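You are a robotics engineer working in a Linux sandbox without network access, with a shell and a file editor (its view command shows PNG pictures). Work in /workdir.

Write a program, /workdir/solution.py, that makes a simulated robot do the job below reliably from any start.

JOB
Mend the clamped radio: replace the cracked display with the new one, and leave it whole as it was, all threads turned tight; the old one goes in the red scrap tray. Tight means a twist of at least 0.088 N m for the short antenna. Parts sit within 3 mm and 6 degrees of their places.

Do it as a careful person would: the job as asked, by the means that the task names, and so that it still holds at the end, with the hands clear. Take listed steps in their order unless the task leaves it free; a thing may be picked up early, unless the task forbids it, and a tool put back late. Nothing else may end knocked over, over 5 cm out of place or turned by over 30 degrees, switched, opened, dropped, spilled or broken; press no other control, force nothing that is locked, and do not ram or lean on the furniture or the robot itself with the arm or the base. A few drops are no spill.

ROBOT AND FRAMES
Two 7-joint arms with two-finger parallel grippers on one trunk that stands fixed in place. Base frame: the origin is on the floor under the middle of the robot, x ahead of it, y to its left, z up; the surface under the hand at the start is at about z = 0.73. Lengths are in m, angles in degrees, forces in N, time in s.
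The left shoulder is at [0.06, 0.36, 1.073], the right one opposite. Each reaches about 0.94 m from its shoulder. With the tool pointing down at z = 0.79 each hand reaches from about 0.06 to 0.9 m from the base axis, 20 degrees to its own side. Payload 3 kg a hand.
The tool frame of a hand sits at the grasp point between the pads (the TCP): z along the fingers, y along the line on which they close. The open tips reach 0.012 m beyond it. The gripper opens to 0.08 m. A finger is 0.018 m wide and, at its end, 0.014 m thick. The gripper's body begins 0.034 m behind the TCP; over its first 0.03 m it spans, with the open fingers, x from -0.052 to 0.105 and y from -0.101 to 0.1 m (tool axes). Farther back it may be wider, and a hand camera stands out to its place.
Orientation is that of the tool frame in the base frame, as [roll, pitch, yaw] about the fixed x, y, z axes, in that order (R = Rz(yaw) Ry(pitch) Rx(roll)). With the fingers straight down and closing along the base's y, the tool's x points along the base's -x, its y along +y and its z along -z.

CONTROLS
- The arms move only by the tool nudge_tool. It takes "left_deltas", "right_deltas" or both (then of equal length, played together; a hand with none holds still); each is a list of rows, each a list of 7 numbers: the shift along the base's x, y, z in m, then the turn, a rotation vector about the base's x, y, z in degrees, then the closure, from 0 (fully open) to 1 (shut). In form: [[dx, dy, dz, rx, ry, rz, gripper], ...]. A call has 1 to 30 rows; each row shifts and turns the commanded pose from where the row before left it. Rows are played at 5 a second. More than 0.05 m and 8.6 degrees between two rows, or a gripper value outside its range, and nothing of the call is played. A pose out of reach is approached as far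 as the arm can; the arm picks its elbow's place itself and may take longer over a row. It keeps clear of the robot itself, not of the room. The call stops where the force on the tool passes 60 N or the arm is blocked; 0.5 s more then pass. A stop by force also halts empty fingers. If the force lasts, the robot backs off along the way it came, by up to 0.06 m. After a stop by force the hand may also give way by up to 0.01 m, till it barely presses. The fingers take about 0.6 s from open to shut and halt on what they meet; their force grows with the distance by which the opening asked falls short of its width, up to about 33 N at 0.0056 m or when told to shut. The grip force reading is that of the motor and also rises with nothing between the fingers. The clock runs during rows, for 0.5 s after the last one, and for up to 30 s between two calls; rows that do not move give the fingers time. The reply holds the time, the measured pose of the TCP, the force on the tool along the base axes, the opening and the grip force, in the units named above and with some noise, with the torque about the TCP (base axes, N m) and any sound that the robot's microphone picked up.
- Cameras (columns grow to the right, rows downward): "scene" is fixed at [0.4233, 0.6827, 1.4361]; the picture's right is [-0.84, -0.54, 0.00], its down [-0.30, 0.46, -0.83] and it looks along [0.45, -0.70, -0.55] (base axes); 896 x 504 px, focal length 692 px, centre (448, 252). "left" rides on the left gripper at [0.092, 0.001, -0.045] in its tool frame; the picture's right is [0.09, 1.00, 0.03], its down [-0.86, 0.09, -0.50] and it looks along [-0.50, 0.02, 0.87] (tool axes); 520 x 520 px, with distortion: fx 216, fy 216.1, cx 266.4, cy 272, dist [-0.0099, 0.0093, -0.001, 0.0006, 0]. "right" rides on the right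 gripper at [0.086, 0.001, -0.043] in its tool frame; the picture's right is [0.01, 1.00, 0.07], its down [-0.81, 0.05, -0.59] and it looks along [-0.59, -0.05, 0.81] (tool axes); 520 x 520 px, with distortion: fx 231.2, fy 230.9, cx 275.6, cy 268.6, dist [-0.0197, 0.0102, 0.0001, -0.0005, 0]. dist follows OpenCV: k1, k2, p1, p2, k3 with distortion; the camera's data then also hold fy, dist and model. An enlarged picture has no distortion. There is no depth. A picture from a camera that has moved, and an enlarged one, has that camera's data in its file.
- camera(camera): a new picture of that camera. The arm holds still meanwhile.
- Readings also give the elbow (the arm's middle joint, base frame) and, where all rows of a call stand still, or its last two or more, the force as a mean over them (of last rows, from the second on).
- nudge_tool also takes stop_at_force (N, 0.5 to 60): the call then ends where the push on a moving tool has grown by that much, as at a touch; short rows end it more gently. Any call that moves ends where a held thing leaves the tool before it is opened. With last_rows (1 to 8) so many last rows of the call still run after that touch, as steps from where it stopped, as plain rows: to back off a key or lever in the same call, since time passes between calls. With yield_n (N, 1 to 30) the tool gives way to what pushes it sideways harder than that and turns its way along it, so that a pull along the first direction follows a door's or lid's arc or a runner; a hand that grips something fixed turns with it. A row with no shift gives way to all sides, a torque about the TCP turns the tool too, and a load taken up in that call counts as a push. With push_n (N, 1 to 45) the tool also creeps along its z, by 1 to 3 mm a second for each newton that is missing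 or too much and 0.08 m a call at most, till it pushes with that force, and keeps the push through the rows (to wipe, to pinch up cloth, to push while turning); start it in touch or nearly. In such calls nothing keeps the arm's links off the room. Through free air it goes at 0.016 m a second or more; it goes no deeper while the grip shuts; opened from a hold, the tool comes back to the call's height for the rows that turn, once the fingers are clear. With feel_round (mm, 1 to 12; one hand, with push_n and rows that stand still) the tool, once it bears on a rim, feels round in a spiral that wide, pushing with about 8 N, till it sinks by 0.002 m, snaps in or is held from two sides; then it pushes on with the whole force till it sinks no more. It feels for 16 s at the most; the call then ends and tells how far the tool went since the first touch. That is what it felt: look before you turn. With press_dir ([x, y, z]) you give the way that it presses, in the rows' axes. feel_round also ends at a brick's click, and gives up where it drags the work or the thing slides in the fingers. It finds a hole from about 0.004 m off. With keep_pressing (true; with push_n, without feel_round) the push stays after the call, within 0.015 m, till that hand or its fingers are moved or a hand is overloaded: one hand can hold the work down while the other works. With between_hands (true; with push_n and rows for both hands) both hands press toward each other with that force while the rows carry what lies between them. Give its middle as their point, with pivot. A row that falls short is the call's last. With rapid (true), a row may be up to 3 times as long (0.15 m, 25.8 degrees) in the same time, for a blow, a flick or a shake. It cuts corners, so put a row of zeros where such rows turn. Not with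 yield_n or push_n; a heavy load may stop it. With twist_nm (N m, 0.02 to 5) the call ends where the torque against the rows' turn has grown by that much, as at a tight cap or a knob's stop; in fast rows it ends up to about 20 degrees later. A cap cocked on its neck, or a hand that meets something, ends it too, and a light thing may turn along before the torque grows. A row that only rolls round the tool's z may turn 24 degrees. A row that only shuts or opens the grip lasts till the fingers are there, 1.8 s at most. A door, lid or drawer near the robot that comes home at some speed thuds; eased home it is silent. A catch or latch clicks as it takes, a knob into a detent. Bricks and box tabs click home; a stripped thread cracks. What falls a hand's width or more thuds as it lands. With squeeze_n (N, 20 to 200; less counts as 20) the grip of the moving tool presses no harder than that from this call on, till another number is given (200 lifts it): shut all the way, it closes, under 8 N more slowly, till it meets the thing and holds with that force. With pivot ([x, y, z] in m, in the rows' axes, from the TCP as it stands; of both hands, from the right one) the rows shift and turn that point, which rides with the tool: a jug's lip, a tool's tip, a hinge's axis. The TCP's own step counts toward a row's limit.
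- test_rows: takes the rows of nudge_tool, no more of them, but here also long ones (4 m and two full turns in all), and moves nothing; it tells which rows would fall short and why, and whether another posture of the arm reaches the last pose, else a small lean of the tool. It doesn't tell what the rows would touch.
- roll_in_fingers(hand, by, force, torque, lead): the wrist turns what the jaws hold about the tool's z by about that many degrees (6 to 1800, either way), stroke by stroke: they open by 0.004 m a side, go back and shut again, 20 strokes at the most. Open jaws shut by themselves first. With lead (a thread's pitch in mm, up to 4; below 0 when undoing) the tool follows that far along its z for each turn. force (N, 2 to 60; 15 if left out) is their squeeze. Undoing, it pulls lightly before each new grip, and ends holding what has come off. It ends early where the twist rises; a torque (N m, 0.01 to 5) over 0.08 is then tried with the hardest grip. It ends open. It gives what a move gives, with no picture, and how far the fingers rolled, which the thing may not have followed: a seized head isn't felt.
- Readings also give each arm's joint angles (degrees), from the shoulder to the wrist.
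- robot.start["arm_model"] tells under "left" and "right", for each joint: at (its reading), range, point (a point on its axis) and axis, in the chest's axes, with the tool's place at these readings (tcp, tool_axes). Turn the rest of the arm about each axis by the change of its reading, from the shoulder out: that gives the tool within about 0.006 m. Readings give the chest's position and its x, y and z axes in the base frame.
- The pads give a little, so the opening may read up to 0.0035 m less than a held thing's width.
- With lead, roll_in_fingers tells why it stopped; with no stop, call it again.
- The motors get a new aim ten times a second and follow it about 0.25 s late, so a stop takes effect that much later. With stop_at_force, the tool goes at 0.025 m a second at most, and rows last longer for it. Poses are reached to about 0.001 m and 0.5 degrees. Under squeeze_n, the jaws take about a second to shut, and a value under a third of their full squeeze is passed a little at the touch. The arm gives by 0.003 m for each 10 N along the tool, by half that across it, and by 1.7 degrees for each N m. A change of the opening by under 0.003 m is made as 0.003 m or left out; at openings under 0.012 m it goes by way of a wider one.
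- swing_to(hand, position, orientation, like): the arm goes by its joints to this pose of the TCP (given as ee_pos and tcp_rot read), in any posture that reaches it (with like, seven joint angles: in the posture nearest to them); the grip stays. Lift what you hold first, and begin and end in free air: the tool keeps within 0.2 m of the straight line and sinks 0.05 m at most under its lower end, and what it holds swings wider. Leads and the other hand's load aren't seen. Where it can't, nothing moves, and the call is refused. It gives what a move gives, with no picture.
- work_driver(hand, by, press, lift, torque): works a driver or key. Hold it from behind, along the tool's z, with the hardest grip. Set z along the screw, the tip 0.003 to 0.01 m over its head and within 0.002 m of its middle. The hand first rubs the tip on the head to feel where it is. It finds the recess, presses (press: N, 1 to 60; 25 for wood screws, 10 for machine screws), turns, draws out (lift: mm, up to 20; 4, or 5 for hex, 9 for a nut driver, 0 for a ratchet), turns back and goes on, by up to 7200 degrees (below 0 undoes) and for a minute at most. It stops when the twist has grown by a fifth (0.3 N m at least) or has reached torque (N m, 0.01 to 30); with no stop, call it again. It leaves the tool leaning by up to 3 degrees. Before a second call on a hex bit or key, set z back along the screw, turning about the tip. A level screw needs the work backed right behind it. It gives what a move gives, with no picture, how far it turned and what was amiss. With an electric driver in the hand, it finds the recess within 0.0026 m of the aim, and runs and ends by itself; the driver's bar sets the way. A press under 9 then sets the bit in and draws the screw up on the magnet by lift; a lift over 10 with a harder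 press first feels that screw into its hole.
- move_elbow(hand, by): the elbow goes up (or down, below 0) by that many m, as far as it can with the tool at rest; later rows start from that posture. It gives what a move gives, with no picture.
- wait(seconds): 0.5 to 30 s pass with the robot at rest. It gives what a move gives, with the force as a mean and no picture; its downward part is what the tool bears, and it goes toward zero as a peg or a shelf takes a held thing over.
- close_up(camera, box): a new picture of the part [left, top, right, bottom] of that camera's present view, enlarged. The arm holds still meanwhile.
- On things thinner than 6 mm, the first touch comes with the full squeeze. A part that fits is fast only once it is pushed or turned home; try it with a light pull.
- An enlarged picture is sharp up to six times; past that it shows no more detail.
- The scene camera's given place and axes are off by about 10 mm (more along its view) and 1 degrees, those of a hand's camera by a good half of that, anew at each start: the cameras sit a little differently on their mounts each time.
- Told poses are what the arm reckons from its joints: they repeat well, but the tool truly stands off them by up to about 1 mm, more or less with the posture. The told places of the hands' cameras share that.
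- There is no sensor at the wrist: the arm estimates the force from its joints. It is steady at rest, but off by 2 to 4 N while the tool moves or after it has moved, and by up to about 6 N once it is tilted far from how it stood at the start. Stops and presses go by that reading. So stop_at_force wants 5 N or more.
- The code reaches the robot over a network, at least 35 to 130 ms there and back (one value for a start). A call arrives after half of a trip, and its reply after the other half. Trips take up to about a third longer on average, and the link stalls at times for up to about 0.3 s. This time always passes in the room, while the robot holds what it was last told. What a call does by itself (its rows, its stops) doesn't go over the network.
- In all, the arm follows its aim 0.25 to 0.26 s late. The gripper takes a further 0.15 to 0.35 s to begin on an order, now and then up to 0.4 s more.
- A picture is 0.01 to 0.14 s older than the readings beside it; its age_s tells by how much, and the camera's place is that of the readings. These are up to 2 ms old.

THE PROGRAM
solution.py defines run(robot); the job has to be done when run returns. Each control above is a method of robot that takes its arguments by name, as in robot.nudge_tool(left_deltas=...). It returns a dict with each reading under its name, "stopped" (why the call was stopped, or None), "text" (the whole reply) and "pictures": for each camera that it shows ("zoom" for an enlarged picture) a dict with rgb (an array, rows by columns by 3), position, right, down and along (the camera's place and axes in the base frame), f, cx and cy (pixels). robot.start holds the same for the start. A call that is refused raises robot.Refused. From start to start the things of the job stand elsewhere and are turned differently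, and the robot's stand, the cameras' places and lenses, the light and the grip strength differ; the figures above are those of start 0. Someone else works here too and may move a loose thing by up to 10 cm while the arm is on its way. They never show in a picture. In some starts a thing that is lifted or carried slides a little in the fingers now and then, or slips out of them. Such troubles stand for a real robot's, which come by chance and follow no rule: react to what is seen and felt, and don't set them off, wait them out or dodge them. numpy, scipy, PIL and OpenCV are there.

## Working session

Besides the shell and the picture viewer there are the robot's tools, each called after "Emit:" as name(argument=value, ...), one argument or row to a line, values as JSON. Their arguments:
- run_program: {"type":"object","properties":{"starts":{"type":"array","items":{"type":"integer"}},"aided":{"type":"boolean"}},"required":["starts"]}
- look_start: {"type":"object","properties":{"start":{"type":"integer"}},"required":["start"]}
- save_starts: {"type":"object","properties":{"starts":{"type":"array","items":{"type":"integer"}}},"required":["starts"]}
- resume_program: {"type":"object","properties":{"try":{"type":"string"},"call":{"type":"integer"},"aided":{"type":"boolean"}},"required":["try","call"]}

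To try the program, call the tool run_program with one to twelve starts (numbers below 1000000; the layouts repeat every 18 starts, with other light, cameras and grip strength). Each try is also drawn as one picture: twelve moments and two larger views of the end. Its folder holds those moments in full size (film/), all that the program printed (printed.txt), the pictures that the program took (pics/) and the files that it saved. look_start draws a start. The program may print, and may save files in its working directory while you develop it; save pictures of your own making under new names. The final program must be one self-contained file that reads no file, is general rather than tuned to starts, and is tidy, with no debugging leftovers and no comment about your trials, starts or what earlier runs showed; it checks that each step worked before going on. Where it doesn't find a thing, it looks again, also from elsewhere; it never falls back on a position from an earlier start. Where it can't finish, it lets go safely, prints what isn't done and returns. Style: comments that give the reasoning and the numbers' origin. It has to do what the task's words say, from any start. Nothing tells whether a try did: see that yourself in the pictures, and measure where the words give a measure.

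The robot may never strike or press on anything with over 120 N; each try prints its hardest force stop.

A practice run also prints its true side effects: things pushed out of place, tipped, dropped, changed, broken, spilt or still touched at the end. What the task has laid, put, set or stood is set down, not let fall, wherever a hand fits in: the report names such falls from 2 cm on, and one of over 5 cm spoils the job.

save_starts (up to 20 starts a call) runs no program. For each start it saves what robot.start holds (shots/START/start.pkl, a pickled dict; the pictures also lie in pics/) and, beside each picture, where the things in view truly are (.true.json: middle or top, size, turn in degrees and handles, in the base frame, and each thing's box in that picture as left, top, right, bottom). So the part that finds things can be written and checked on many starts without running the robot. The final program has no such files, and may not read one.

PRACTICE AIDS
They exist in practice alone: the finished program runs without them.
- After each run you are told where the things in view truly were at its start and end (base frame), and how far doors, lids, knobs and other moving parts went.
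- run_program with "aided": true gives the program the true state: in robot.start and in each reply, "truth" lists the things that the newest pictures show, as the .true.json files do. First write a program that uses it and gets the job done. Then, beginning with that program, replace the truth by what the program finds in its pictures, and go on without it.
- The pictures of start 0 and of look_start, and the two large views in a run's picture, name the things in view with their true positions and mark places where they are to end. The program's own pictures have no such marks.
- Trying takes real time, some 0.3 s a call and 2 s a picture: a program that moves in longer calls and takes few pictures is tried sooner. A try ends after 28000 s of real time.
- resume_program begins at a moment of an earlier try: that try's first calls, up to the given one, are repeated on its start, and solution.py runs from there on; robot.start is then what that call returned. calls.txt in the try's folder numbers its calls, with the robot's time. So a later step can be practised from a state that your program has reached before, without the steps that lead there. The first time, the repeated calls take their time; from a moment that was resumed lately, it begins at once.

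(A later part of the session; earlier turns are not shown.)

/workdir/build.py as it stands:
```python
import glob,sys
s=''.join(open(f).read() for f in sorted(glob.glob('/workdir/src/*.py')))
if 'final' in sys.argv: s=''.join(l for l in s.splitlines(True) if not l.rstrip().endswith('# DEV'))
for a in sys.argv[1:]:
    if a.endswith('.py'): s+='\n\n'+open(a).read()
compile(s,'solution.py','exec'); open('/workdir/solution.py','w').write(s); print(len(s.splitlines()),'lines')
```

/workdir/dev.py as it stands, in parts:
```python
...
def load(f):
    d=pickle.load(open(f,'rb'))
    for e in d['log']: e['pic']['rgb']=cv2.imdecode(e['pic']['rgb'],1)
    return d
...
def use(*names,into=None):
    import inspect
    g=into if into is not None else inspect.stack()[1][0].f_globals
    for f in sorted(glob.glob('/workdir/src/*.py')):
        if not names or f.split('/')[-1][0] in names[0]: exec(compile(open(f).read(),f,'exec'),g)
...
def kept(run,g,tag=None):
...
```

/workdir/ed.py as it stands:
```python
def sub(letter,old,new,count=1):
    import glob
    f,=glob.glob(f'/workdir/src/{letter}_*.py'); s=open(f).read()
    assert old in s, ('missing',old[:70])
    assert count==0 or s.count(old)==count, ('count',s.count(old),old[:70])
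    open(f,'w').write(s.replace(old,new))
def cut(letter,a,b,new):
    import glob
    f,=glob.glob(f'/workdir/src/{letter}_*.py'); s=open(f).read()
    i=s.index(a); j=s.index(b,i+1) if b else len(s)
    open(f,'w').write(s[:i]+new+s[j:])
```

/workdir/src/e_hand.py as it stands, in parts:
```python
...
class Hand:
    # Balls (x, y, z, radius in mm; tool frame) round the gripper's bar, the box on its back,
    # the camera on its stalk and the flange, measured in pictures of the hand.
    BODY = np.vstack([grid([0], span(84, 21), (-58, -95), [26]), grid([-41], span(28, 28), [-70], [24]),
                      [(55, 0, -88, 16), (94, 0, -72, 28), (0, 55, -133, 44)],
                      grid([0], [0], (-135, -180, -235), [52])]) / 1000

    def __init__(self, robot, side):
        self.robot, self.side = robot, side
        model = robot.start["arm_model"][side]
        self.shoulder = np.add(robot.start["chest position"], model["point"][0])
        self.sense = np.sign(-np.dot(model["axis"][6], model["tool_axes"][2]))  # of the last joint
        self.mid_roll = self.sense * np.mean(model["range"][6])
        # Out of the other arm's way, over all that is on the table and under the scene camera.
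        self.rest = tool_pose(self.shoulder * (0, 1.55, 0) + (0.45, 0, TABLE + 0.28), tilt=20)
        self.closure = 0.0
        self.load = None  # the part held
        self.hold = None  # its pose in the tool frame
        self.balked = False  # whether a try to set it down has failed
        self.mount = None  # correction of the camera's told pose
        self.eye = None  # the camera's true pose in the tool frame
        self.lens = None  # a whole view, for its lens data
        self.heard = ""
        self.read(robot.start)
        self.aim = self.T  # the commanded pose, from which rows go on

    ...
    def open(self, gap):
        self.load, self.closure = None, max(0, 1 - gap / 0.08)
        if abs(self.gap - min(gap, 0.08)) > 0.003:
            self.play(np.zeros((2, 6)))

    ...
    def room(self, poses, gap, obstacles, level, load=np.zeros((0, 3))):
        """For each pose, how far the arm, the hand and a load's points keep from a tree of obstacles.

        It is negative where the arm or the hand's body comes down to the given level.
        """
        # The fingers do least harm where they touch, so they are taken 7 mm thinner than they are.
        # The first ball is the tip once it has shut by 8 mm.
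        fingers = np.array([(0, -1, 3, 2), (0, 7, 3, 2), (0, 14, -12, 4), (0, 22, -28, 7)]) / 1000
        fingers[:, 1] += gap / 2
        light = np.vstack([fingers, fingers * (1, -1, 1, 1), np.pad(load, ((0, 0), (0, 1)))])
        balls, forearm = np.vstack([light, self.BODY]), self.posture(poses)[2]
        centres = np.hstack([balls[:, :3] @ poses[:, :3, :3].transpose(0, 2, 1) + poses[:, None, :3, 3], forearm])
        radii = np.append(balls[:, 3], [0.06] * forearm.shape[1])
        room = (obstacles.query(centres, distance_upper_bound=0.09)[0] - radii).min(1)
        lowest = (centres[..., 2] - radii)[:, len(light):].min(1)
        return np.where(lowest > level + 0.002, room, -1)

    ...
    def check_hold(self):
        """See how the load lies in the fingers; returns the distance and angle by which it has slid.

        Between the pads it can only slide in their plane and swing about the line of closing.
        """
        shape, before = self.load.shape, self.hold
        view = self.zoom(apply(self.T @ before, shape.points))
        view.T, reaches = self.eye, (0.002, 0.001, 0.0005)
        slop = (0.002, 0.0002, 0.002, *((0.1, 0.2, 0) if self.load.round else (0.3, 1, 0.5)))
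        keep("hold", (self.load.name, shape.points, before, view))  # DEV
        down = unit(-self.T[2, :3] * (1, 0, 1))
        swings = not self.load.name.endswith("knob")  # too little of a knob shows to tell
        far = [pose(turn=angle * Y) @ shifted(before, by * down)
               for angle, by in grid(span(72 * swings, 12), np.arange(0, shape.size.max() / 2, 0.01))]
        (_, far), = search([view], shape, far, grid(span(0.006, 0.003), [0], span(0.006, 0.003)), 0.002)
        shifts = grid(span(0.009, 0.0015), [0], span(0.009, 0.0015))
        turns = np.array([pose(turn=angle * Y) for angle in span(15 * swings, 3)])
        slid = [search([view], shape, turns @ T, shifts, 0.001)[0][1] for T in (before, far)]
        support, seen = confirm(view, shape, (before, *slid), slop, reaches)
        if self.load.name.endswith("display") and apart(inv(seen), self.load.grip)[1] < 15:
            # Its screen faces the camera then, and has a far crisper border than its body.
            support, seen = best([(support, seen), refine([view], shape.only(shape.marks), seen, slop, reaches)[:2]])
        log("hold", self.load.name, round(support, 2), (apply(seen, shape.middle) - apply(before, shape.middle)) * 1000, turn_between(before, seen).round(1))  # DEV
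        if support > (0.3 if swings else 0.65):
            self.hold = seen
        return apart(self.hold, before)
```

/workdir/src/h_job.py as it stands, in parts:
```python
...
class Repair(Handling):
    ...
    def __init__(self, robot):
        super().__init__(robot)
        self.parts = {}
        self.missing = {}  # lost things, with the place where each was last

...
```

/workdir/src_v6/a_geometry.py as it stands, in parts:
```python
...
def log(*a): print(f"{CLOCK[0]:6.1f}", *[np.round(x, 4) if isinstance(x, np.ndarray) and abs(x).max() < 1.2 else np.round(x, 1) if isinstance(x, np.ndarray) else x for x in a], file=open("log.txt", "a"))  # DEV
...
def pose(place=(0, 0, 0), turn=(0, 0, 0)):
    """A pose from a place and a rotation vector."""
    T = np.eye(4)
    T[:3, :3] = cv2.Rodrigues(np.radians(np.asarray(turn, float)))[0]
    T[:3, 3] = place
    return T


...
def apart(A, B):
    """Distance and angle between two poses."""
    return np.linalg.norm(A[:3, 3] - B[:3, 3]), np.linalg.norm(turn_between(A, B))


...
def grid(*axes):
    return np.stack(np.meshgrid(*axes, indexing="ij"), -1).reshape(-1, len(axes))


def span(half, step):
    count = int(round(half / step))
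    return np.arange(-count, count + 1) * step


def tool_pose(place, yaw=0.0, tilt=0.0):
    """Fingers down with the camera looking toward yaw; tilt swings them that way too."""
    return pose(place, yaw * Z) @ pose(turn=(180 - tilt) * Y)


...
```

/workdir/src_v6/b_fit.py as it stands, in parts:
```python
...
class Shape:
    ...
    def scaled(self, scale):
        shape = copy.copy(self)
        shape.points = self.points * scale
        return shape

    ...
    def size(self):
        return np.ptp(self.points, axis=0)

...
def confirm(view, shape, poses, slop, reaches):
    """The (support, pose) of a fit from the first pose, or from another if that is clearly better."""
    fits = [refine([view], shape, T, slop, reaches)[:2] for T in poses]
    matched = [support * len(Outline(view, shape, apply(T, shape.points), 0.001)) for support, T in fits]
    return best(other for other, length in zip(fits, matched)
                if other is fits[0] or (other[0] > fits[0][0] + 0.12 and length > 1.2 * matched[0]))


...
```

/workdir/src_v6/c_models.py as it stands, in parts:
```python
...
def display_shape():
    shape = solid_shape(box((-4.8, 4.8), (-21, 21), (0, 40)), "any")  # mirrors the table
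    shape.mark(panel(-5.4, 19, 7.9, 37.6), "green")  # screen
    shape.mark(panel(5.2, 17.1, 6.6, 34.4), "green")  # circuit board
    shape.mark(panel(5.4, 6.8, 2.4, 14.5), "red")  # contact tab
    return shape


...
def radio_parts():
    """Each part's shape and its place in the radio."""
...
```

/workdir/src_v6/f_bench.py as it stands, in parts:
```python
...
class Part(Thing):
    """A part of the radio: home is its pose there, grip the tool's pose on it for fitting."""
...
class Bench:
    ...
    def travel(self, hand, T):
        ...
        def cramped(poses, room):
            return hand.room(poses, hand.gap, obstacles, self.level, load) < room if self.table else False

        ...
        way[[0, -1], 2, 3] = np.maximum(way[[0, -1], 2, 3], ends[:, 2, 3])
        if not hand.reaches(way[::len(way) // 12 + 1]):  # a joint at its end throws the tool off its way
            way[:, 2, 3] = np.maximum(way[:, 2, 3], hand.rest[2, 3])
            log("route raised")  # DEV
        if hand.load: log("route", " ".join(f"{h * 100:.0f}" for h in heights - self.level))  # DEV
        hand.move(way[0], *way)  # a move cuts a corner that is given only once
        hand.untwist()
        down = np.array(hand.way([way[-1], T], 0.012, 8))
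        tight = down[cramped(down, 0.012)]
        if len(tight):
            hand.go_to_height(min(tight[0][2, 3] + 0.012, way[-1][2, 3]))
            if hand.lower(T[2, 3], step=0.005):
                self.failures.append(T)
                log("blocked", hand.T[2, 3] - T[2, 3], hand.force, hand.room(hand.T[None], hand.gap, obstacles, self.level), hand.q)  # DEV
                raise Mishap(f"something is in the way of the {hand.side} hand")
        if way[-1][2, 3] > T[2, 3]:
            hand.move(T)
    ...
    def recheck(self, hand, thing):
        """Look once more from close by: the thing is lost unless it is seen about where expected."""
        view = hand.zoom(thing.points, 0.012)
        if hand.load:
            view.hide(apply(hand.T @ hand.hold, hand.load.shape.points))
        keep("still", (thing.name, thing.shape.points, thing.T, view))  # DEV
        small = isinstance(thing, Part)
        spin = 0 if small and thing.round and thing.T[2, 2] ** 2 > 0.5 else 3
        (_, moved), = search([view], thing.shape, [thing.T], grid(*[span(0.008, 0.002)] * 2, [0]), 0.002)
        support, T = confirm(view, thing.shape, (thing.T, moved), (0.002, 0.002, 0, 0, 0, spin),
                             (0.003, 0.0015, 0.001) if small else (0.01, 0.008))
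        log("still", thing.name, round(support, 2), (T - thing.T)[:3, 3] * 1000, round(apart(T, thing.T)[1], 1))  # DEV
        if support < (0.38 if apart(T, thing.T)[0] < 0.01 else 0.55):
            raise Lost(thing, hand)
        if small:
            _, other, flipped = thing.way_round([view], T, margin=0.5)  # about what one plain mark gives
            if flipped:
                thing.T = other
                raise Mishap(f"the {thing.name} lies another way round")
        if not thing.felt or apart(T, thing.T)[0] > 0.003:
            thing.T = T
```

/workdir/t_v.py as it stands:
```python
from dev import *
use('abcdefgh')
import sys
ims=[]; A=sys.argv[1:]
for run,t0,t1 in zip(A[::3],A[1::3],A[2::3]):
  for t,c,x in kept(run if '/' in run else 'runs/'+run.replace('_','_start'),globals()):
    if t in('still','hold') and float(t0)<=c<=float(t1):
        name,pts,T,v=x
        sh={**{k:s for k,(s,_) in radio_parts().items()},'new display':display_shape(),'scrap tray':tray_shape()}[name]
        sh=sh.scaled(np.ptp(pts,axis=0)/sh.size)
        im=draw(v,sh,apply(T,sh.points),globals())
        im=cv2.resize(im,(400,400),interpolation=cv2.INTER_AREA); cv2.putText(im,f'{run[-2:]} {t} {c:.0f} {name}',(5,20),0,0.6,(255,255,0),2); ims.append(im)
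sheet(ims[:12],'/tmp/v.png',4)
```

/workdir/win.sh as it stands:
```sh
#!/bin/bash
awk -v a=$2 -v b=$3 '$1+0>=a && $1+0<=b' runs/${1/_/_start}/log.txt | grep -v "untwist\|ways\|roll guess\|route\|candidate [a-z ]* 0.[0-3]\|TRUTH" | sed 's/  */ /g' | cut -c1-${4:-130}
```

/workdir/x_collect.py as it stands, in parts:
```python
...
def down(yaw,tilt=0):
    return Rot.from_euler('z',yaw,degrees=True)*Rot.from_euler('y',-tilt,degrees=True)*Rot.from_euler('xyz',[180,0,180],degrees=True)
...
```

View /tmp/v.png

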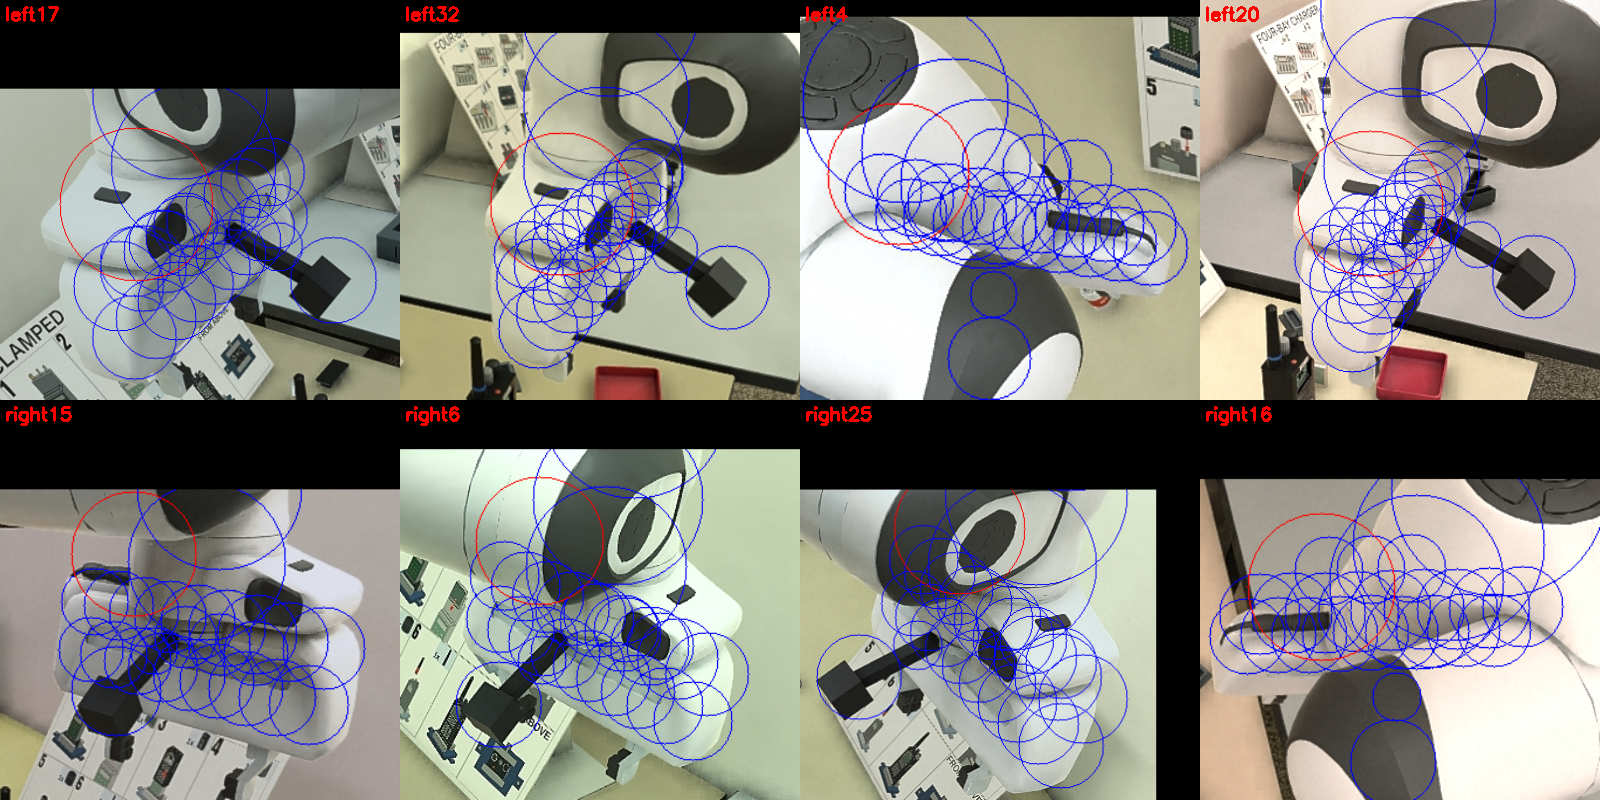

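```bash
cd /workdir && export OMP_NUM_THREADS=1 && cat > e1.py <<'E'
from ed import *
cut('e','''    # Balls (x, y, z, radius in mm; tool frame)''','''    def __init__(self, robot, side):''','''    # Balls (x, y, z, radius in mm; left tool frame) round the gripper's bar, the box on its back, the
    # camera on its stalk, the flange and the lump on its side, measured in pictures of the hand.
    BODY = np.vstack([grid([0], span(84, 21), (-58, -95), [26]), grid([-41], span(28, 28), [-70], [24]),
                      [(55, 0, -88, 16), (94, 0, -72, 28)], grid([0], [0], (-135, -180, -235), [52]),
                      [(0, 55, -133, 44), (-14, 76, -128, 26), (14, 76, -128, 26)]]) / 1000

''')
sub('e','''        model = robot.start["arm_model"][side]
''','''        self.body = self.BODY * (1, 1 if side == "left" else -1, 1, 1)  # the hands mirror each other
        model = robot.start["arm_model"][side]
''')
sub('e','np.vstack([light, self.BODY])','np.vstack([light, self.body])')
sub('f','tight = down[cramped(down, 0.012)]','tight = down[cramped(down, 0.02)]  # there the hand feels its way')
sub('f','''        if support < (0.38 if apart(T, thing.T)[0] < 0.01 else 0.55):
''','''        distance, angle = apart(T, thing.T)
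        if support < (0.38 if distance < 0.01 else 0.55):
''')
sub('f','''        if not thing.felt or apart(T, thing.T)[0] > 0.003:
''','''        if not thing.felt or distance > 0.003 or angle > 3:
''')
sub('e','''        Between the pads it can only slide in their plane and swing about the line of closing.
''','''        Between the pads it can only slide in their plane and swing about the line of closing,
        or stay as askew as it was taken.
''')
sub('e','''        support, seen = confirm(view, shape, (before, *slid), slop, reaches)
''','''        askew = [pose(turn=angle * Z) @ before for angle in (-13, 13) if not self.load.round]
        support, seen = confirm(view, shape, (before, *slid, *askew), slop, reaches)
''')
sub('e','(0.3 if swings else 0.65)','(0.3 if swings else 0.75)')
E
python e1.py && python build.py && cat > t_h.py <<'E'
from dev import *
use('abcdefgh'); G=globals()
import sys,re
out=[]; G['keep']=lambda t,x:x; G['log']=lambda *a: out.append(a)
n=0
for run in sorted(sum([glob.glob(p) for p in sys.argv[1:]],[])):
    old={round(float(m[1]),1):(float(m[2]),np.array(m[3].split(),float),np.array(m[4].split(),float)) for l in open(run+'/log.txt') if (m:=re.match(r'\s*([\d.]+) hold [a-z ]+ ([\d.]+) \[(.*?)\] \[(.*?)\]',l))}
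    for t,c,(name,pts,T,v) in kept(run,G,'hold'):
        if 'knob' in name or name=='antenna': continue
        sh={**{k:s for k,(s,_) in radio_parts().items()},'new display':display_shape()}[name]; sh=sh.scaled(np.ptp(pts,axis=0)/sh.size)
        p=Part.__new__(Part); p.name,p.shape,p.round=name,sh,False; p.grip=tool_pose((-0.004,0,sh.size[2]-0.004))
        h=Hand.__new__(Hand); h.load,h.hold,h.eye,h.T=p,T,v.T,tool_pose((0,0,0)); h.zoom=lambda pts:v
        h.check_hold(); _,_,s,d,a=out[-1]; o=old[round(c,1)]; n+=1
        if abs(a-o[2]).max()>1.5 or abs(d-o[1]).max()>1: print(run[5:],c,name,o[0],o[1].round(1),o[2],'->',s,d.round(1),a)
print(n)
E
python t_h.py 'runs/035_*' 'runs/032_*' 'runs/034_*'
```

```text
1957 lines
032_start74 389.5 new display 0.73 [-2.4 -0.1  3.3] [-0.3  1.5 -0.2] -> 0.62 [-1.7 -0.   2.9] [-0.3 -0.2 -0.3]
034_start18 2205.2 new display 0.15 [ 1.4  0.3 -0.5] [-0.7  0.7  2.8] -> 0.38 [0.  0.4 0.3] [-0.1  0.3 13. ]
034_start35 583.3 new display 0.77 [-0.7 -0.3  6.6] [ 0.4 -0.2  0.3] -> 0.6 [-8.9  0.5  9.4] [0.3 1.4 0.3]
034_start36 597.4 new display 0.68 [0.4 0.3 3.8] [ 0.4 11.9  0. ] -> 0.54 [ 3.9  0.1 -3.2] [ 0.1 -0.2  0.2]
034_start41 764.0 housing 0.39 [ 0.4 -0.8  4.6] [-4.1  2.8  3. ] -> 0.23 [-6.3 -0.   2.3] [-0.2 -5.3 -0.1]
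034_start44 837.4 new display 0.71 [ 1.2 -0.1  3.7] [-0.  -0.4 -0.2] -> 0.67 [ 1.3 -0.1  3.5] [ 0.  -2.3 -0.3]
035_start89 391.9 new display 0.25 [-2.   0.2  1.8] [ 1.2 -0.  -1.6] -> 0.86 [-1.3 -0.   1.6] [ -2.3   1.5 -14. ]
035_start89 427.1 new display 0.33 [-0.5 -0.3  0.5] [ 0.1 -0.5 -0.4] -> 0.99 [1.7 0.  0.9] [  0.4   1.8 -14.6]
035_start89 465.0 new display 0.32 [0.2 0.  0.1] [ 0.1 -0.1 -0.2] -> 0.97 [2.3 0.3 0.3] [  0.4   2.4 -14.1]
035_start89 559.9 new display 0.59 [-29.8  -0.1  -9.3] [  0.1 -66.8  -0.8] -> 0.97 [ 2.6  0.3 -0.2] [  0.1   3.4 -13.8]
035_start89 568.8 new display 0.08 [-0.   0.  -0.1] [ 0.1 -0.  -0.2] -> 0.41 [ 0.7  7.7 -0.2] [ -0.5   1.  -12.5]
035_start89 580.2 new display 0.09 [ 0.1 -0.   0.2] [ 0.1 -0.  -0.1] -> 0.32 [ 0.7  7.7 -0.2] [ -0.5   1.  -12.5]
265
```

```bash
cd /workdir && export OMP_NUM_THREADS=1 && python t_v.py 034_35 583 584 034_36 597 598 032_74 389 390 034_44 837 838; ./win.sh 034_35 560 620 | grep -v cand; ./win.sh 034_36 580 640 | grep -v cand
```

```text
 564.4 still new display 0.82 [-2.2 0.6 0. ] 0.4
 570.8 close new display 0.0402 0.0407 1
 572.0 plan new display 7 11.6
 572.0 placing new display right [0.54 0.2 0.709] [-15. -26. 150.]
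 583.3 hold new display 0.77 [-0.7 -0.3 6.6] [ 0.4 -0.2 0.3]
 583.3 plan new display 8 11.5
 583.3 placing new display right [0.5375 0.2012 0.7151] [-15. -26. 150.]
 585.3 hold new display 0.78 [-0.2009 -0.0003 0.1064] [ 0.3 -0.3 0.2]
 590.6 set down new display -2.1
 593.0 still new display 0.74 [ 0.2044 -0.3606 0. ] 0.0
 601.6 plan new display 178 6.1
 601.6 pick new display left [0.5494 0.2143 0.7086] [ -26. 15. -120.]
 613.9 still new display 0.69 [1.6 2.3 0. ] 1.0
 588.0 close new display 0.0108 0.0111 1
 589.2 plan new display 16 3.9
 589.2 placing new display left [0.5826 0.0526 0.7706] [ 39. -39. -135.]
 597.4 hold new display 0.68 [0.4 0.3 3.8] [ 0.4 11.9 0. ]
 597.4 plan new display 15 2.6
 597.4 placing new display left [0.5793 0.0498 0.7675] [ 41. -41. -135.]
 599.3 hold new display 0.64 [0.0415 0.0435 0.0072] [-0. 0.1 0.1]
 604.0 set down new display 2.1
 606.4 still new display 0.75 [-4.2 -4.2 0. ] 0.2
 606.4 pick new display left [0.5725 0.0482 0.7661] [ 0. -0. -45.]
 614.5 still new display 0.93 [-1.1422 0.2827 0. ] 0.2
 622.7 close new display 0.0428 0.0432 1
 628.5 hold new display 1.0 [ 1.5 0. -0.2] [-0.1 0.3 -0.3]
 637.1 slide new display [0. 0.] [-0.2 0. -0.2]
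```

View /tmp/v.png

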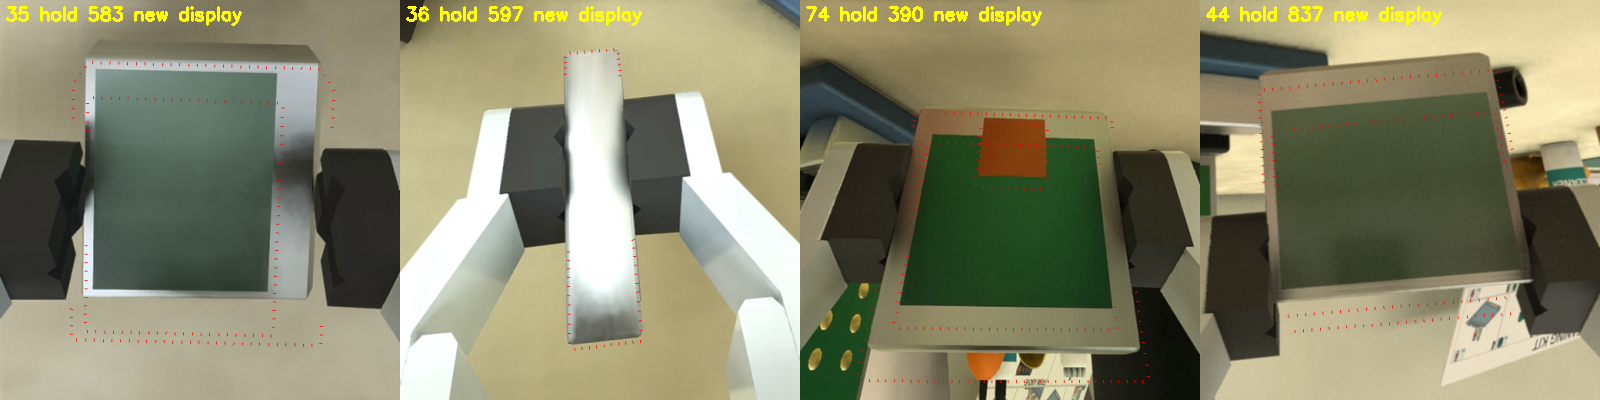

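Emit:
run_program(
  starts=[96,97,98,99,100,101,102,103,104,105,106,107],
)

```text
start 96: the program ran to its end; ended at 668 s after 326 calls; force stops 0; side effects: none; picture: runs/037_start96/film.png
truly, at the start (base frame, m): 
truly, at the end (base frame, m): new display middle [0.557, 0.055, 0.839], turned -91.0 degrees; radio housing middle [0.564, 0.054, 0.809], turned -91.0 degrees; channel knob middle [0.571, 0.052, 0.879], turned -91.0 degrees; volume knob middle [0.57, 0.034, 0.877], turned -92.0 degrees; short antenna middle [0.571, 0.073, 0.911], turned -137.0 degrees; cracked display middle [0.469, -0.015, 0.74], turned -45.0 degrees; red scrap tray top [0.468, -0.017, 0.721], turned -180.0 degrees; dusting brush middle [0.508, 0.49, 0.754], turned -78.0 degrees; battery pocket middle [0.538, -0.574, 0.75], turned -34.0 degrees; brush cap middle [0.46, 0.456, 0.735], turned 136.0 degrees; battery pocket middle [0.61, -0.598, 0.75], turned -96.0 degrees; cleaning caddy middle [0.501, 0.675, 0.729], turned -84.0 degrees; swab tube middle [0.613, 0.453, 0.749], turned -51.0 degrees; tube cap middle [0.392, 0.369, 0.726], turned 67.0 degrees; cleaner bottle middle [0.689, 0.475, 0.758], turned -91.0 degrees; air blower middle [0.644, 0.38, 0.765], turned -72.0 degrees
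The radio is mended.

start 97: the program ran to its end; ended at 1455 s after 1391 calls; force stops 0; side effects: none; picture: runs/037_start97/film.png
truly, at the start (base frame, m): new display middle [0.624, -0.07, 0.712], turned 46.0 degrees; radio housing middle [0.599, 0.111, 0.786], turned -96.0 degrees; channel knob middle [0.605, 0.108, 0.857], turned -96.0 degrees; volume knob middle [0.604, 0.09, 0.856], turned -96.0 degrees; short antenna middle [0.607, 0.13, 0.89], turned -96.0 degrees; cracked display middle [0.592, 0.111, 0.816], turned -96.0 degrees; red scrap tray top [0.483, -0.071, 0.696], turned 98.0 degrees; brush cap middle [0.576, 0.473, 0.712], turned 138.0 degrees; air blower middle [0.719, 0.448, 0.744], turned -151.0 degrees; swab tube middle [0.652, 0.53, 0.727], turned -141.0 degrees; tube cap middle [0.445, 0.473, 0.702], turned 73.0 degrees
truly, at the end (base frame, m): new display middle [0.592, 0.112, 0.816], turned -96.0 degrees; radio housing middle [0.599, 0.111, 0.786], turned -95.0 degrees; volume knob middle [0.75, 0.247, 0.701], turned -110.0 degrees; short antenna middle [0.52, 0.339, 0.735], turned -45.0 degrees; cracked display middle [0.487, -0.072, 0.716], turned -120.0 degrees; red scrap tray top [0.484, -0.072, 0.696], turned 98.0 degrees; battery pocket middle [0.444, -0.538, 0.762], turned -40.0 degrees; battery pocket middle [0.536, -0.485, 0.762], turned -77.0 degrees; bottle cap middle [0.472, 0.582, 0.704], turned 60.0 degrees; tube cap middle [0.445, 0.473, 0.702], turned 73.0 degrees; brush cap middle [0.576, 0.473, 0.712], turned 138.0 degrees; dusting brush middle [0.629, 0.622, 0.732], turned -146.0 degrees; swab tube middle [0.652, 0.53, 0.727], turned -141.0 degrees; charger cover middle [0.724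, -0.576, 0.783], turned -109.0 degrees; cleaner bottle middle [0.722, 0.597, 0.736], turned -145.0 degrees; air blower middle [0.719, 0.448, 0.744], turned -151.0 degrees
Stopped: the channel knob is not where it should be, also after trying again. Not done: fit the channel knob; fit the volume knob; fit the antenna; take the hands away

start 98: the program ran to its end; ended at 703 s after 373 calls; force stops 0; side effects: none; picture: runs/037_start98/film.png
truly, at the start (base frame, m): new display middle [0.824, -0.046, 0.71], turned -46.0 degrees; radio housing middle [0.603, 0.111, 0.78], turned -86.0 degrees; channel knob middle [0.61, 0.109, 0.846], turned -86.0 degrees; volume knob middle [0.612, 0.091, 0.844], turned -86.0 degrees; short antenna middle [0.609, 0.131, 0.876], turned -86.0 degrees; cracked display middle [0.596, 0.11, 0.808], turned -86.0 degrees; red scrap tray top [0.507, -0.059, 0.696], turned -117.0 degrees; scrap tray middle [0.507, -0.059, 0.703], turned -117.0 degrees; battery pocket middle [0.609, -0.425, 0.75], turned -120.0 degrees; swab tube middle [0.545, 0.444, 0.725], turned -86.0 degrees; display holder middle [0.739, -0.005, 0.699], turned -53.0 degrees
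truly, at the end (base frame, m): new display middle [0.597, 0.11, 0.808], turned -86.0 degrees; radio housing middle [0.604, 0.111, 0.78], turned -86.0 degrees; channel knob middle [0.61, 0.109, 0.846], turned -86.0 degrees; volume knob middle [0.612, 0.091, 0.844], turned -86.0 degrees; short antenna middle [0.609, 0.131, 0.876], turned -131.0 degrees; cracked display middle [0.509, -0.06, 0.714], turned -150.0 degrees; red scrap tray top [0.509, -0.061, 0.696], turned -117.0 degrees; brush cap middle [0.483, 0.47, 0.711], turned 144.0 degrees; bottle cap middle [0.386, 0.503, 0.704], turned 117.0 degrees; dusting brush middle [0.589, 0.502, 0.73], turned -74.0 degrees; cleaning caddy middle [0.473, 0.639, 0.704], turned -83.0 degrees; swab tube middle [0.545, 0.444, 0.725], turned -86.0 degrees; battery pocket middle [0.609, -0.425, 0.75], turned -120.0 degrees; tube cap middle [0.37, 0.44, 0.701], turned 75.0 degrees; cleaner bottle middle [0.658, 0.563, 0.734], turned -132.0 degrees; battery pocket middle [0.703, -0.482, 0.75], turned -109.0 degrees
The radio is mended.

start 99: the program ran to its end; ended at 728 s after 390 calls; force stops 0; side effects: none; picture: runs/037_start99/film.png
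truly, at the start (base frame, m): new display middle [0.744, -0.113, 0.755], turned 58.0 degrees; radio housing middle [0.691, 0.044, 0.823], turned -80.0 degrees; channel knob middle [0.698, 0.043, 0.889], turned -80.0 degrees; volume knob middle [0.702, 0.025, 0.888], turned -80.0 degrees; short antenna middle [0.694, 0.065, 0.919], turned -80.0 degrees; cracked display middle [0.684, 0.042, 0.851], turned -80.0 degrees; red scrap tray top [0.817, 0.011, 0.741], turned -119.0 degrees; swab tube middle [0.662, 0.373, 0.774], turned -131.0 degrees; air blower middle [0.756, 0.353, 0.792], turned -76.0 degrees; brush cap middle [0.501, 0.407, 0.758], turned 46.0 degrees; dusting brush middle [0.534, 0.476, 0.779], turned -114.0 degrees
truly, at the end (base frame, m): new display middle [0.684, 0.043, 0.851], turned -80.0 degrees; radio housing middle [0.691, 0.043, 0.823], turned -79.0 degrees; channel knob middle [0.698, 0.043, 0.889], turned -55.0 degrees; volume knob middle [0.702, 0.025, 0.888], turned -78.0 degrees; short antenna middle [0.694, 0.065, 0.919], turned -78.0 degrees; cracked display middle [0.817, 0.033, 0.759], turned -135.0 degrees; red scrap tray top [0.818, 0.011, 0.741], turned -119.0 degrees; dusting brush middle [0.534, 0.476, 0.779], turned -114.0 degrees; bottle cap middle [0.413, 0.465, 0.75], turned 61.0 degrees; cleaning caddy middle [0.493, 0.633, 0.75], turned -81.0 degrees; brush cap middle [0.501, 0.407, 0.758], turned 46.0 degrees; tube cap middle [0.408, 0.392, 0.747], turned 101.0 degrees; cleaner bottle middle [0.668, 0.501, 0.784], turned -89.0 degrees; swab tube middle [0.662, 0.373, 0.774], turned -131.0 degrees; battery pocket middle [0.794, -0.626, 0.757], turned -35.0 degrees; air blower middle [0.756, 0.353, 0.792], turned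 -76.0 degrees
The radio is mended.

start 100: the program ran to its end; ended at 943 s after 633 calls; force stops 0; side effects: none; picture: runs/037_start100/film.png
truly, at the start (base frame, m): new display middle [0.69, 0.045, 0.712], turned 107.0 degrees; radio housing middle [0.614, 0.153, 0.782], turned -79.0 degrees; channel knob middle [0.62, 0.152, 0.848], turned -79.0 degrees; volume knob middle [0.624, 0.134, 0.847], turned -79.0 degrees; short antenna middle [0.616, 0.174, 0.879], turned -79.0 degrees; cracked display middle [0.606, 0.151, 0.81], turned -79.0 degrees; red scrap tray top [0.62, -0.059, 0.697], turned -76.0 degrees; scrap tray middle [0.62, -0.059, 0.704], turned -76.0 degrees; display holder middle [0.77, -0.043, 0.701], turned 49.0 degrees
truly, at the end (base frame, m): new display middle [0.607, 0.152, 0.81], turned -78.0 degrees; radio housing middle [0.613, 0.152, 0.782], turned -79.0 degrees; channel knob middle [0.62, 0.152, 0.848], turned -79.0 degrees; volume knob middle [0.624, 0.134, 0.847], turned -79.0 degrees; short antenna middle [0.616, 0.174, 0.879], turned 176.0 degrees; cracked display middle [0.622, -0.059, 0.716], turned -120.0 degrees; red scrap tray top [0.622, -0.06, 0.697], turned -76.0 degrees; dusting brush middle [0.532, 0.592, 0.734], turned -69.0 degrees; brush cap middle [0.444, 0.478, 0.713], turned 99.0 degrees; bottle cap middle [0.422, 0.59, 0.706], turned 48.0 degrees; swab tube middle [0.521, 0.463, 0.728], turned -107.0 degrees; tube cap middle [0.346, 0.509, 0.703], turned 155.0 degrees; cleaner bottle middle [0.604, 0.625, 0.738], turned -124.0 degrees; air blower middle [0.624, 0.497, 0.746], turned -65.0 degrees; battery pocket middle [0.695, -0.453, 0.761], turned -71.0 degrees;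 cleaning caddy middle [0.45, 0.778, 0.706], turned -85.0 degrees
The radio is mended.

start 101: the program ran to its end; ended at 637 s after 331 calls; force stops 0; side effects: none; picture: runs/037_start101/film.png
truly, at the start (base frame, m): new display middle [0.573, -0.166, 0.71], turned -69.0 degrees; radio housing middle [0.581, 0.017, 0.787], turned -84.0 degrees; channel knob middle [0.588, 0.015, 0.86], turned -84.0 degrees; volume knob middle [0.59, -0.003, 0.859], turned -84.0 degrees; short antenna middle [0.586, 0.037, 0.894], turned -84.0 degrees; cracked display middle [0.574, 0.016, 0.818], turned -84.0 degrees; red scrap tray top [0.698, -0.069, 0.693], turned -176.0 degrees; swab tube middle [0.54, 0.326, 0.724], turned -111.0 degrees; antenna holder middle [0.705, 0.336, 0.702], turned 108.0 degrees; leaflet middle [0.883, 0.088, 0.82], turned -83.0 degrees; air blower middle [0.608, 0.435, 0.742], turned -36.0 degrees
truly, at the end (base frame, m): new display middle [0.574, 0.015, 0.818], turned -84.0 degrees; radio housing middle [0.582, 0.016, 0.787], turned -84.0 degrees; channel knob middle [0.588, 0.015, 0.86], turned -83.0 degrees; volume knob middle [0.59, -0.003, 0.859], turned -83.0 degrees; short antenna middle [0.586, 0.037, 0.894], turned 48.0 degrees; cracked display middle [0.699, -0.07, 0.714], turned -150.0 degrees; red scrap tray top [0.699, -0.07, 0.693], turned -176.0 degrees; battery pocket middle [0.558, -0.621, 0.749], turned -85.0 degrees; dusting brush middle [0.499, 0.433, 0.729], turned -34.0 degrees; bottle cap middle [0.376, 0.491, 0.702], turned 66.0 degrees; cleaning caddy middle [0.446, 0.645, 0.702], turned -84.0 degrees; brush cap middle [0.428, 0.424, 0.709], turned 73.0 degrees; battery pocket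 middle [0.653, -0.547, 0.749], turned -84.0 degrees; air blower middle [0.608, 0.435, 0.742], turned -36.0 degrees; cleaner bottle middle [0.654, 0.482, 0.734], turned -32.0 degrees; swab tube middle [0.54, 0.326, 0.724], turned -111.0 degrees
The radio is mended.

start 102: the program ran to its end; ended at 742 s after 438 calls; force stops 0; side effects: none; picture: runs/037_start102/film.png
truly, at the start (base frame, m): new display middle [0.615, 0.037, 0.705], turned 120.0 degrees; radio housing middle [0.751, 0.077, 0.776], turned -79.0 degrees; channel knob middle [0.759, 0.077, 0.844], turned -79.0 degrees; volume knob middle [0.762, 0.057, 0.842], turned -79.0 degrees; short antenna middle [0.754, 0.099, 0.875], turned -79.0 degrees; cracked display middle [0.744, 0.076, 0.805], turned -79.0 degrees; red scrap tray top [0.679, -0.081, 0.69], turned 81.0 degrees; scrap tray middle [0.679, -0.081, 0.697], turned 81.0 degrees; tube cap middle [0.54, 0.354, 0.696], turned 91.0 degrees; swab tube middle [0.688, 0.38, 0.721], turned -43.0 degrees
truly, at the end (base frame, m): new display middle [0.744, 0.075, 0.805], turned -78.0 degrees; radio housing middle [0.752, 0.077, 0.776], turned -78.0 degrees; channel knob middle [0.759, 0.077, 0.844], turned -79.0 degrees; volume knob middle [0.762, 0.057, 0.842], turned 124.0 degrees; short antenna middle [0.754, 0.099, 0.875], turned 137.0 degrees; cracked display middle [0.681, -0.082, 0.709], turned -135.0 degrees; red scrap tray top [0.679, -0.081, 0.69], turned 81.0 degrees; bottle cap middle [0.521, 0.447, 0.698], turned 88.0 degrees; cleaning caddy middle [0.561, 0.629, 0.699], turned -82.0 degrees; brush cap middle [0.643, 0.458, 0.706], turned 47.0 degrees; tube cap middle [0.54, 0.354, 0.696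], turned 91.0 degrees; dusting brush middle [0.696, 0.488, 0.727], turned -64.0 degrees; swab tube middle [0.688, 0.38, 0.721], turned -43.0 degrees; cleaner bottle middle [0.766, 0.533, 0.731], turned -84.0 degrees
The radio is mended.

start 103: the program ran to its end; ended at 794 s after 503 calls; force stops 0; side effects: none; picture: runs/037_start103/film.png
truly, at the start (base frame, m): 
truly, at the end (base frame, m): new display middle [0.594, 0.048, 0.793], turned -96.0 degrees; radio housing middle [0.601, 0.048, 0.765], turned -95.0 degrees; channel knob middle [0.607, 0.045, 0.831], turned -123.0 degrees; volume knob middle [0.606, 0.027, 0.83], turned -95.0 degrees; short antenna middle [0.609, 0.066, 0.862], turned -120.0 degrees; cracked display middle [0.705, 0.01, 0.699], turned 105.0 degrees; red scrap tray top [0.706, 0.01, 0.68], turned 68.0 degrees; battery pocket middle [0.456, -0.512, 0.745], turned -125.0 degrees; battery pocket middle [0.58, -0.491, 0.745], turned -70.0 degrees; dusting brush middle [0.561, 0.453, 0.713], turned -109.0 degrees; bottle cap middle [0.507, 0.455, 0.688], turned 92.0 degrees; tube cap middle [0.436, 0.422, 0.685], turned 38.0 degrees; cleaning caddy middle [0.606, 0.605, 0.688], turned -94.0 degrees; brush cap middle [0.504, 0.366, 0.694], turned 50.0 degrees; charger cover middle [0.752, -0.589, 0.766], turned -57.0 degrees; swab tube middle [0.67, 0.421, 0.708], turned -141.0 degrees
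The radio is mended.

start 104: the program ran to its end; ended at 687 s after 336 calls; force stops 0; side effects: none; picture: runs/037_start104/film.png
truly, at the start (base frame, m): new display middle [0.518, 0.131, 0.745], turned 100.0 degrees; radio housing middle [0.683, 0.19, 0.816], turned -81.0 degrees; channel knob middle [0.689, 0.189, 0.884], turned -81.0 degrees; volume knob middle [0.692, 0.17, 0.882], turned -81.0 degrees; short antenna middle [0.686, 0.21, 0.915], turned -81.0 degrees; cracked display middle [0.675, 0.188, 0.845], turned -81.0 degrees; red scrap tray top [0.593, -0.013, 0.73], turned -64.0 degrees; swab tube middle [0.604, 0.489, 0.76], turned -65.0 degrees; scrap tray middle [0.593, -0.013, 0.737], turned -64.0 degrees; antenna holder middle [0.733, 0.44, 0.737], turned -91.0 degrees; display holder middle [0.763, 0.031, 0.733], turned 43.0 degrees; brush cap middle [0.566, 0.581, 0.745], turned 137.0 degrees; tube cap middle [0.436, 0.543, 0.736], turned 133.0 degrees; air blower middle [0.791, 0.531, 0.777], turned -91.0 degrees; dusting brush middle [0.596, 0.651, 0.765], turned -45.0 degrees; cleaner bottle middle [0.674, 0.639, 0.769], turned -102.0 degrees
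truly, at the end (base frame, m): new display middle [0.675, 0.189, 0.845], turned -81.0 degrees; radio housing middle [0.683, 0.19, 0.816], turned -81.0 degrees; channel knob middle [0.689, 0.189, 0.884], turned -81.0 degrees; volume knob middle [0.692, 0.17, 0.882], turned -81.0 degrees; short antenna middle [0.686, 0.21, 0.915], turned -108.0 degrees; cracked display middle [0.595, -0.014, 0.749], turned -105.0 degrees; red scrap tray top [0.593, -0.013, 0.73], turned -64.0 degrees; brush cap middle [0.566, 0.581, 0.745], turned 137.0 degrees; swab tube middle [0.604, 0.489, 0.76], turned -65.0 degrees; cleaner bottle middle [0.674, 0.639, 0.769], turned -102.0 degrees; antenna holder middle [0.733, 0.44, 0.737], turned -91.0 degrees; battery pocket middle [0.755, -0.447, 0.748], turned -101.0 degrees; air blower middle [0.791, 0.531, 0.777], turned -91.0 degrees
The radio is mended.

start 105: the program ran to its end; ended at 941 s after 573 calls; force stops 0; side effects: none; picture: runs/037_start105/film.png
truly, at the start (base frame, m): new display middle [0.695, 0.033, 0.749], turned 153.0 degrees; radio housing middle [0.648, -0.088, 0.822], turned -103.0 degrees; channel knob middle [0.654, -0.091, 0.891], turned -103.0 degrees; volume knob middle [0.65, -0.109, 0.889], turned -103.0 degrees; short antenna middle [0.659, -0.07, 0.923], turned -103.0 degrees; cracked display middle [0.642, -0.086, 0.851], turned -103.0 degrees; red scrap tray top [0.556, -0.252, 0.734], turned 92.0 degrees; brush cap middle [0.673, 0.227, 0.748], turned 118.0 degrees; tube cap middle [0.594, 0.299, 0.739], turned 102.0 degrees; dusting brush middle [0.716, 0.308, 0.767], turned -136.0 degrees
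truly, at the end (base frame, m): new display middle [0.642, -0.087, 0.851], turned -104.0 degrees; radio housing middle [0.649, -0.088, 0.822], turned -104.0 degrees; channel knob middle [0.654, -0.091, 0.891], turned -104.0 degrees; volume knob middle [0.65, -0.109, 0.889], turned -172.0 degrees; short antenna middle [0.659, -0.07, 0.923], turned -164.0 degrees; cracked display middle [0.558, -0.252, 0.753], turned 90.0 degrees; red scrap tray top [0.556, -0.252, 0.734], turned 92.0 degrees; battery pocket middle [0.431, -0.673, 0.747], turned -55.0 degrees; battery pocket middle [0.577, -0.645, 0.747], turned -118.0 degrees; bottle cap middle [0.576, 0.369, 0.741], turned 41.0 degrees; charger cover middle [0.695, -0.733, 0.769], turned -125.0 degrees; tube cap middle [0.594, 0.299, 0.739], turned 102.0 degrees; cleaning caddy middle [0.74, 0.507, 0.742], turned -105.0 degrees; scrap tray middle [0.556, -0.252, 0.741], turned 92.0 degrees; dusting brush middle [0.716, 0.308, 0.767], turned -136.0 degrees
The radio is mended.

start 106: the program ran to its end; ended at 691 s after 412 calls; force stops 0; side effects: none; picture: runs/037_start106/film.png
truly, at the start (base frame, m): new display middle [0.746, -0.036, 0.726], turned -175.0 degrees; radio housing middle [0.633, 0.082, 0.802], turned -82.0 degrees; channel knob middle [0.64, 0.081, 0.874], turned -82.0 degrees; volume knob middle [0.643, 0.063, 0.873], turned -82.0 degrees; short antenna middle [0.637, 0.103, 0.907], turned -82.0 degrees; cracked display middle [0.626, 0.081, 0.833], turned -82.0 degrees; red scrap tray top [0.611, -0.077, 0.71], turned -143.0 degrees
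truly, at the end (base frame, m): new display middle [0.626, 0.081, 0.833], turned -82.0 degrees; radio housing middle [0.632, 0.083, 0.802], turned -82.0 degrees; channel knob middle [0.64, 0.081, 0.874], turned -82.0 degrees; volume knob middle [0.643, 0.063, 0.873], turned -116.0 degrees; short antenna middle [0.637, 0.103, 0.907], turned -103.0 degrees; cracked display middle [0.603, -0.085, 0.73], turned -105.0 degrees; red scrap tray top [0.611, -0.077, 0.71], turned -143.0 degrees; bottle cap middle [0.447, 0.554, 0.718], turned 107.0 degrees; dusting brush middle [0.579, 0.553, 0.746], turned -141.0 degrees; tube cap middle [0.403, 0.477, 0.716], turned 148.0 degrees; brush cap middle [0.536, 0.436, 0.726], turned 137.0 degrees; battery pocket middle [0.638, -0.496, 0.759], turned -96.0 degrees; cleaner bottle middle [0.65, 0.569, 0.75], turned -106.0 degrees; cleaning caddy middle [0.481, 0.713, 0.719], turned -85.0 degrees; swab tube middle [0.61, 0.424, 0.741], turned -122.0 degrees; battery pocket middle [0.721, -0.551, 0.759], turned -95.0 degrees
The radio is mended.

start 107: the program ran to its end; ended at 331 s after 184 calls; force stops 15, the hardest at 93 N; side effects: the hand isn't clear of mend housing; picture: runs/037_start107/film.png
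truly, at the start (base frame, m): new display middle [0.784, -0.168, 0.713], turned 126.0 degrees; radio housing middle [0.652, -0.011, 0.789], turned -94.0 degrees; channel knob middle [0.658, -0.013, 0.861], turned -94.0 degrees; volume knob middle [0.657, -0.032, 0.859], turned -94.0 degrees; short antenna middle [0.66, 0.009, 0.894], turned -94.0 degrees; cracked display middle [0.644, -0.01, 0.819], turned -94.0 degrees; red scrap tray top [0.535, -0.182, 0.697], turned -107.0 degrees; battery pocket middle [0.514, -0.596, 0.761], turned -119.0 degrees; scrap tray middle [0.535, -0.182, 0.705], turned -107.0 degrees; battery pocket middle [0.581, -0.611, 0.761], turned -86.0 degrees; display holder middle [0.755, -0.251, 0.701], turned 175.0 degrees; charger cover middle [0.721, -0.667, 0.782], turned -96.0 degrees
truly, at the end (base frame, m): new display middle [0.784, -0.168, 0.713], turned 126.0 degrees; radio housing middle [0.652, -0.011, 0.789], turned -93.0 degrees; channel knob middle [0.65, 0.139, 0.703], turned -59.0 degrees; volume knob middle [0.721, 0.128, 0.701], turned -89.0 degrees; short antenna middle [0.571, 0.207, 0.737], turned 120.0 degrees; cracked display middle [0.644, -0.01, 0.819], turned -94.0 degrees; red scrap tray top [0.535, -0.182, 0.697], turned -107.0 degrees; battery pocket middle [0.514, -0.596, 0.761], turned -119.0 degrees; scrap tray middle [0.535, -0.182, 0.705], turned -107.0 degrees; battery pocket middle [0.581, -0.611, 0.761], turned -86.0 degrees; antenna holder middle [0.784, 0.19, 0.705], turned -144.0 degrees; display holder middle [0.755, -0.251, 0.701], turned 175.0 degrees; leaflet middle [0.951, -0.039, 0.83], turned -87.0 degrees; charger cover middle [0.721, -0.667, 0.782], turned -96.0 degrees; air blower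 middle [0.778, 0.304, 0.742], turned -111.0 degrees; swab tube middle [0.65, 0.348, 0.725], turned -130.0 degrees
Stopped: the left hand did not get where it was sent, also after trying again. Not done: take off the housing; put the cracked display in the tray; fit the new display; fit the housing; fit the channel knob; fit the volume knob; fit the antenna; take the hands away
```

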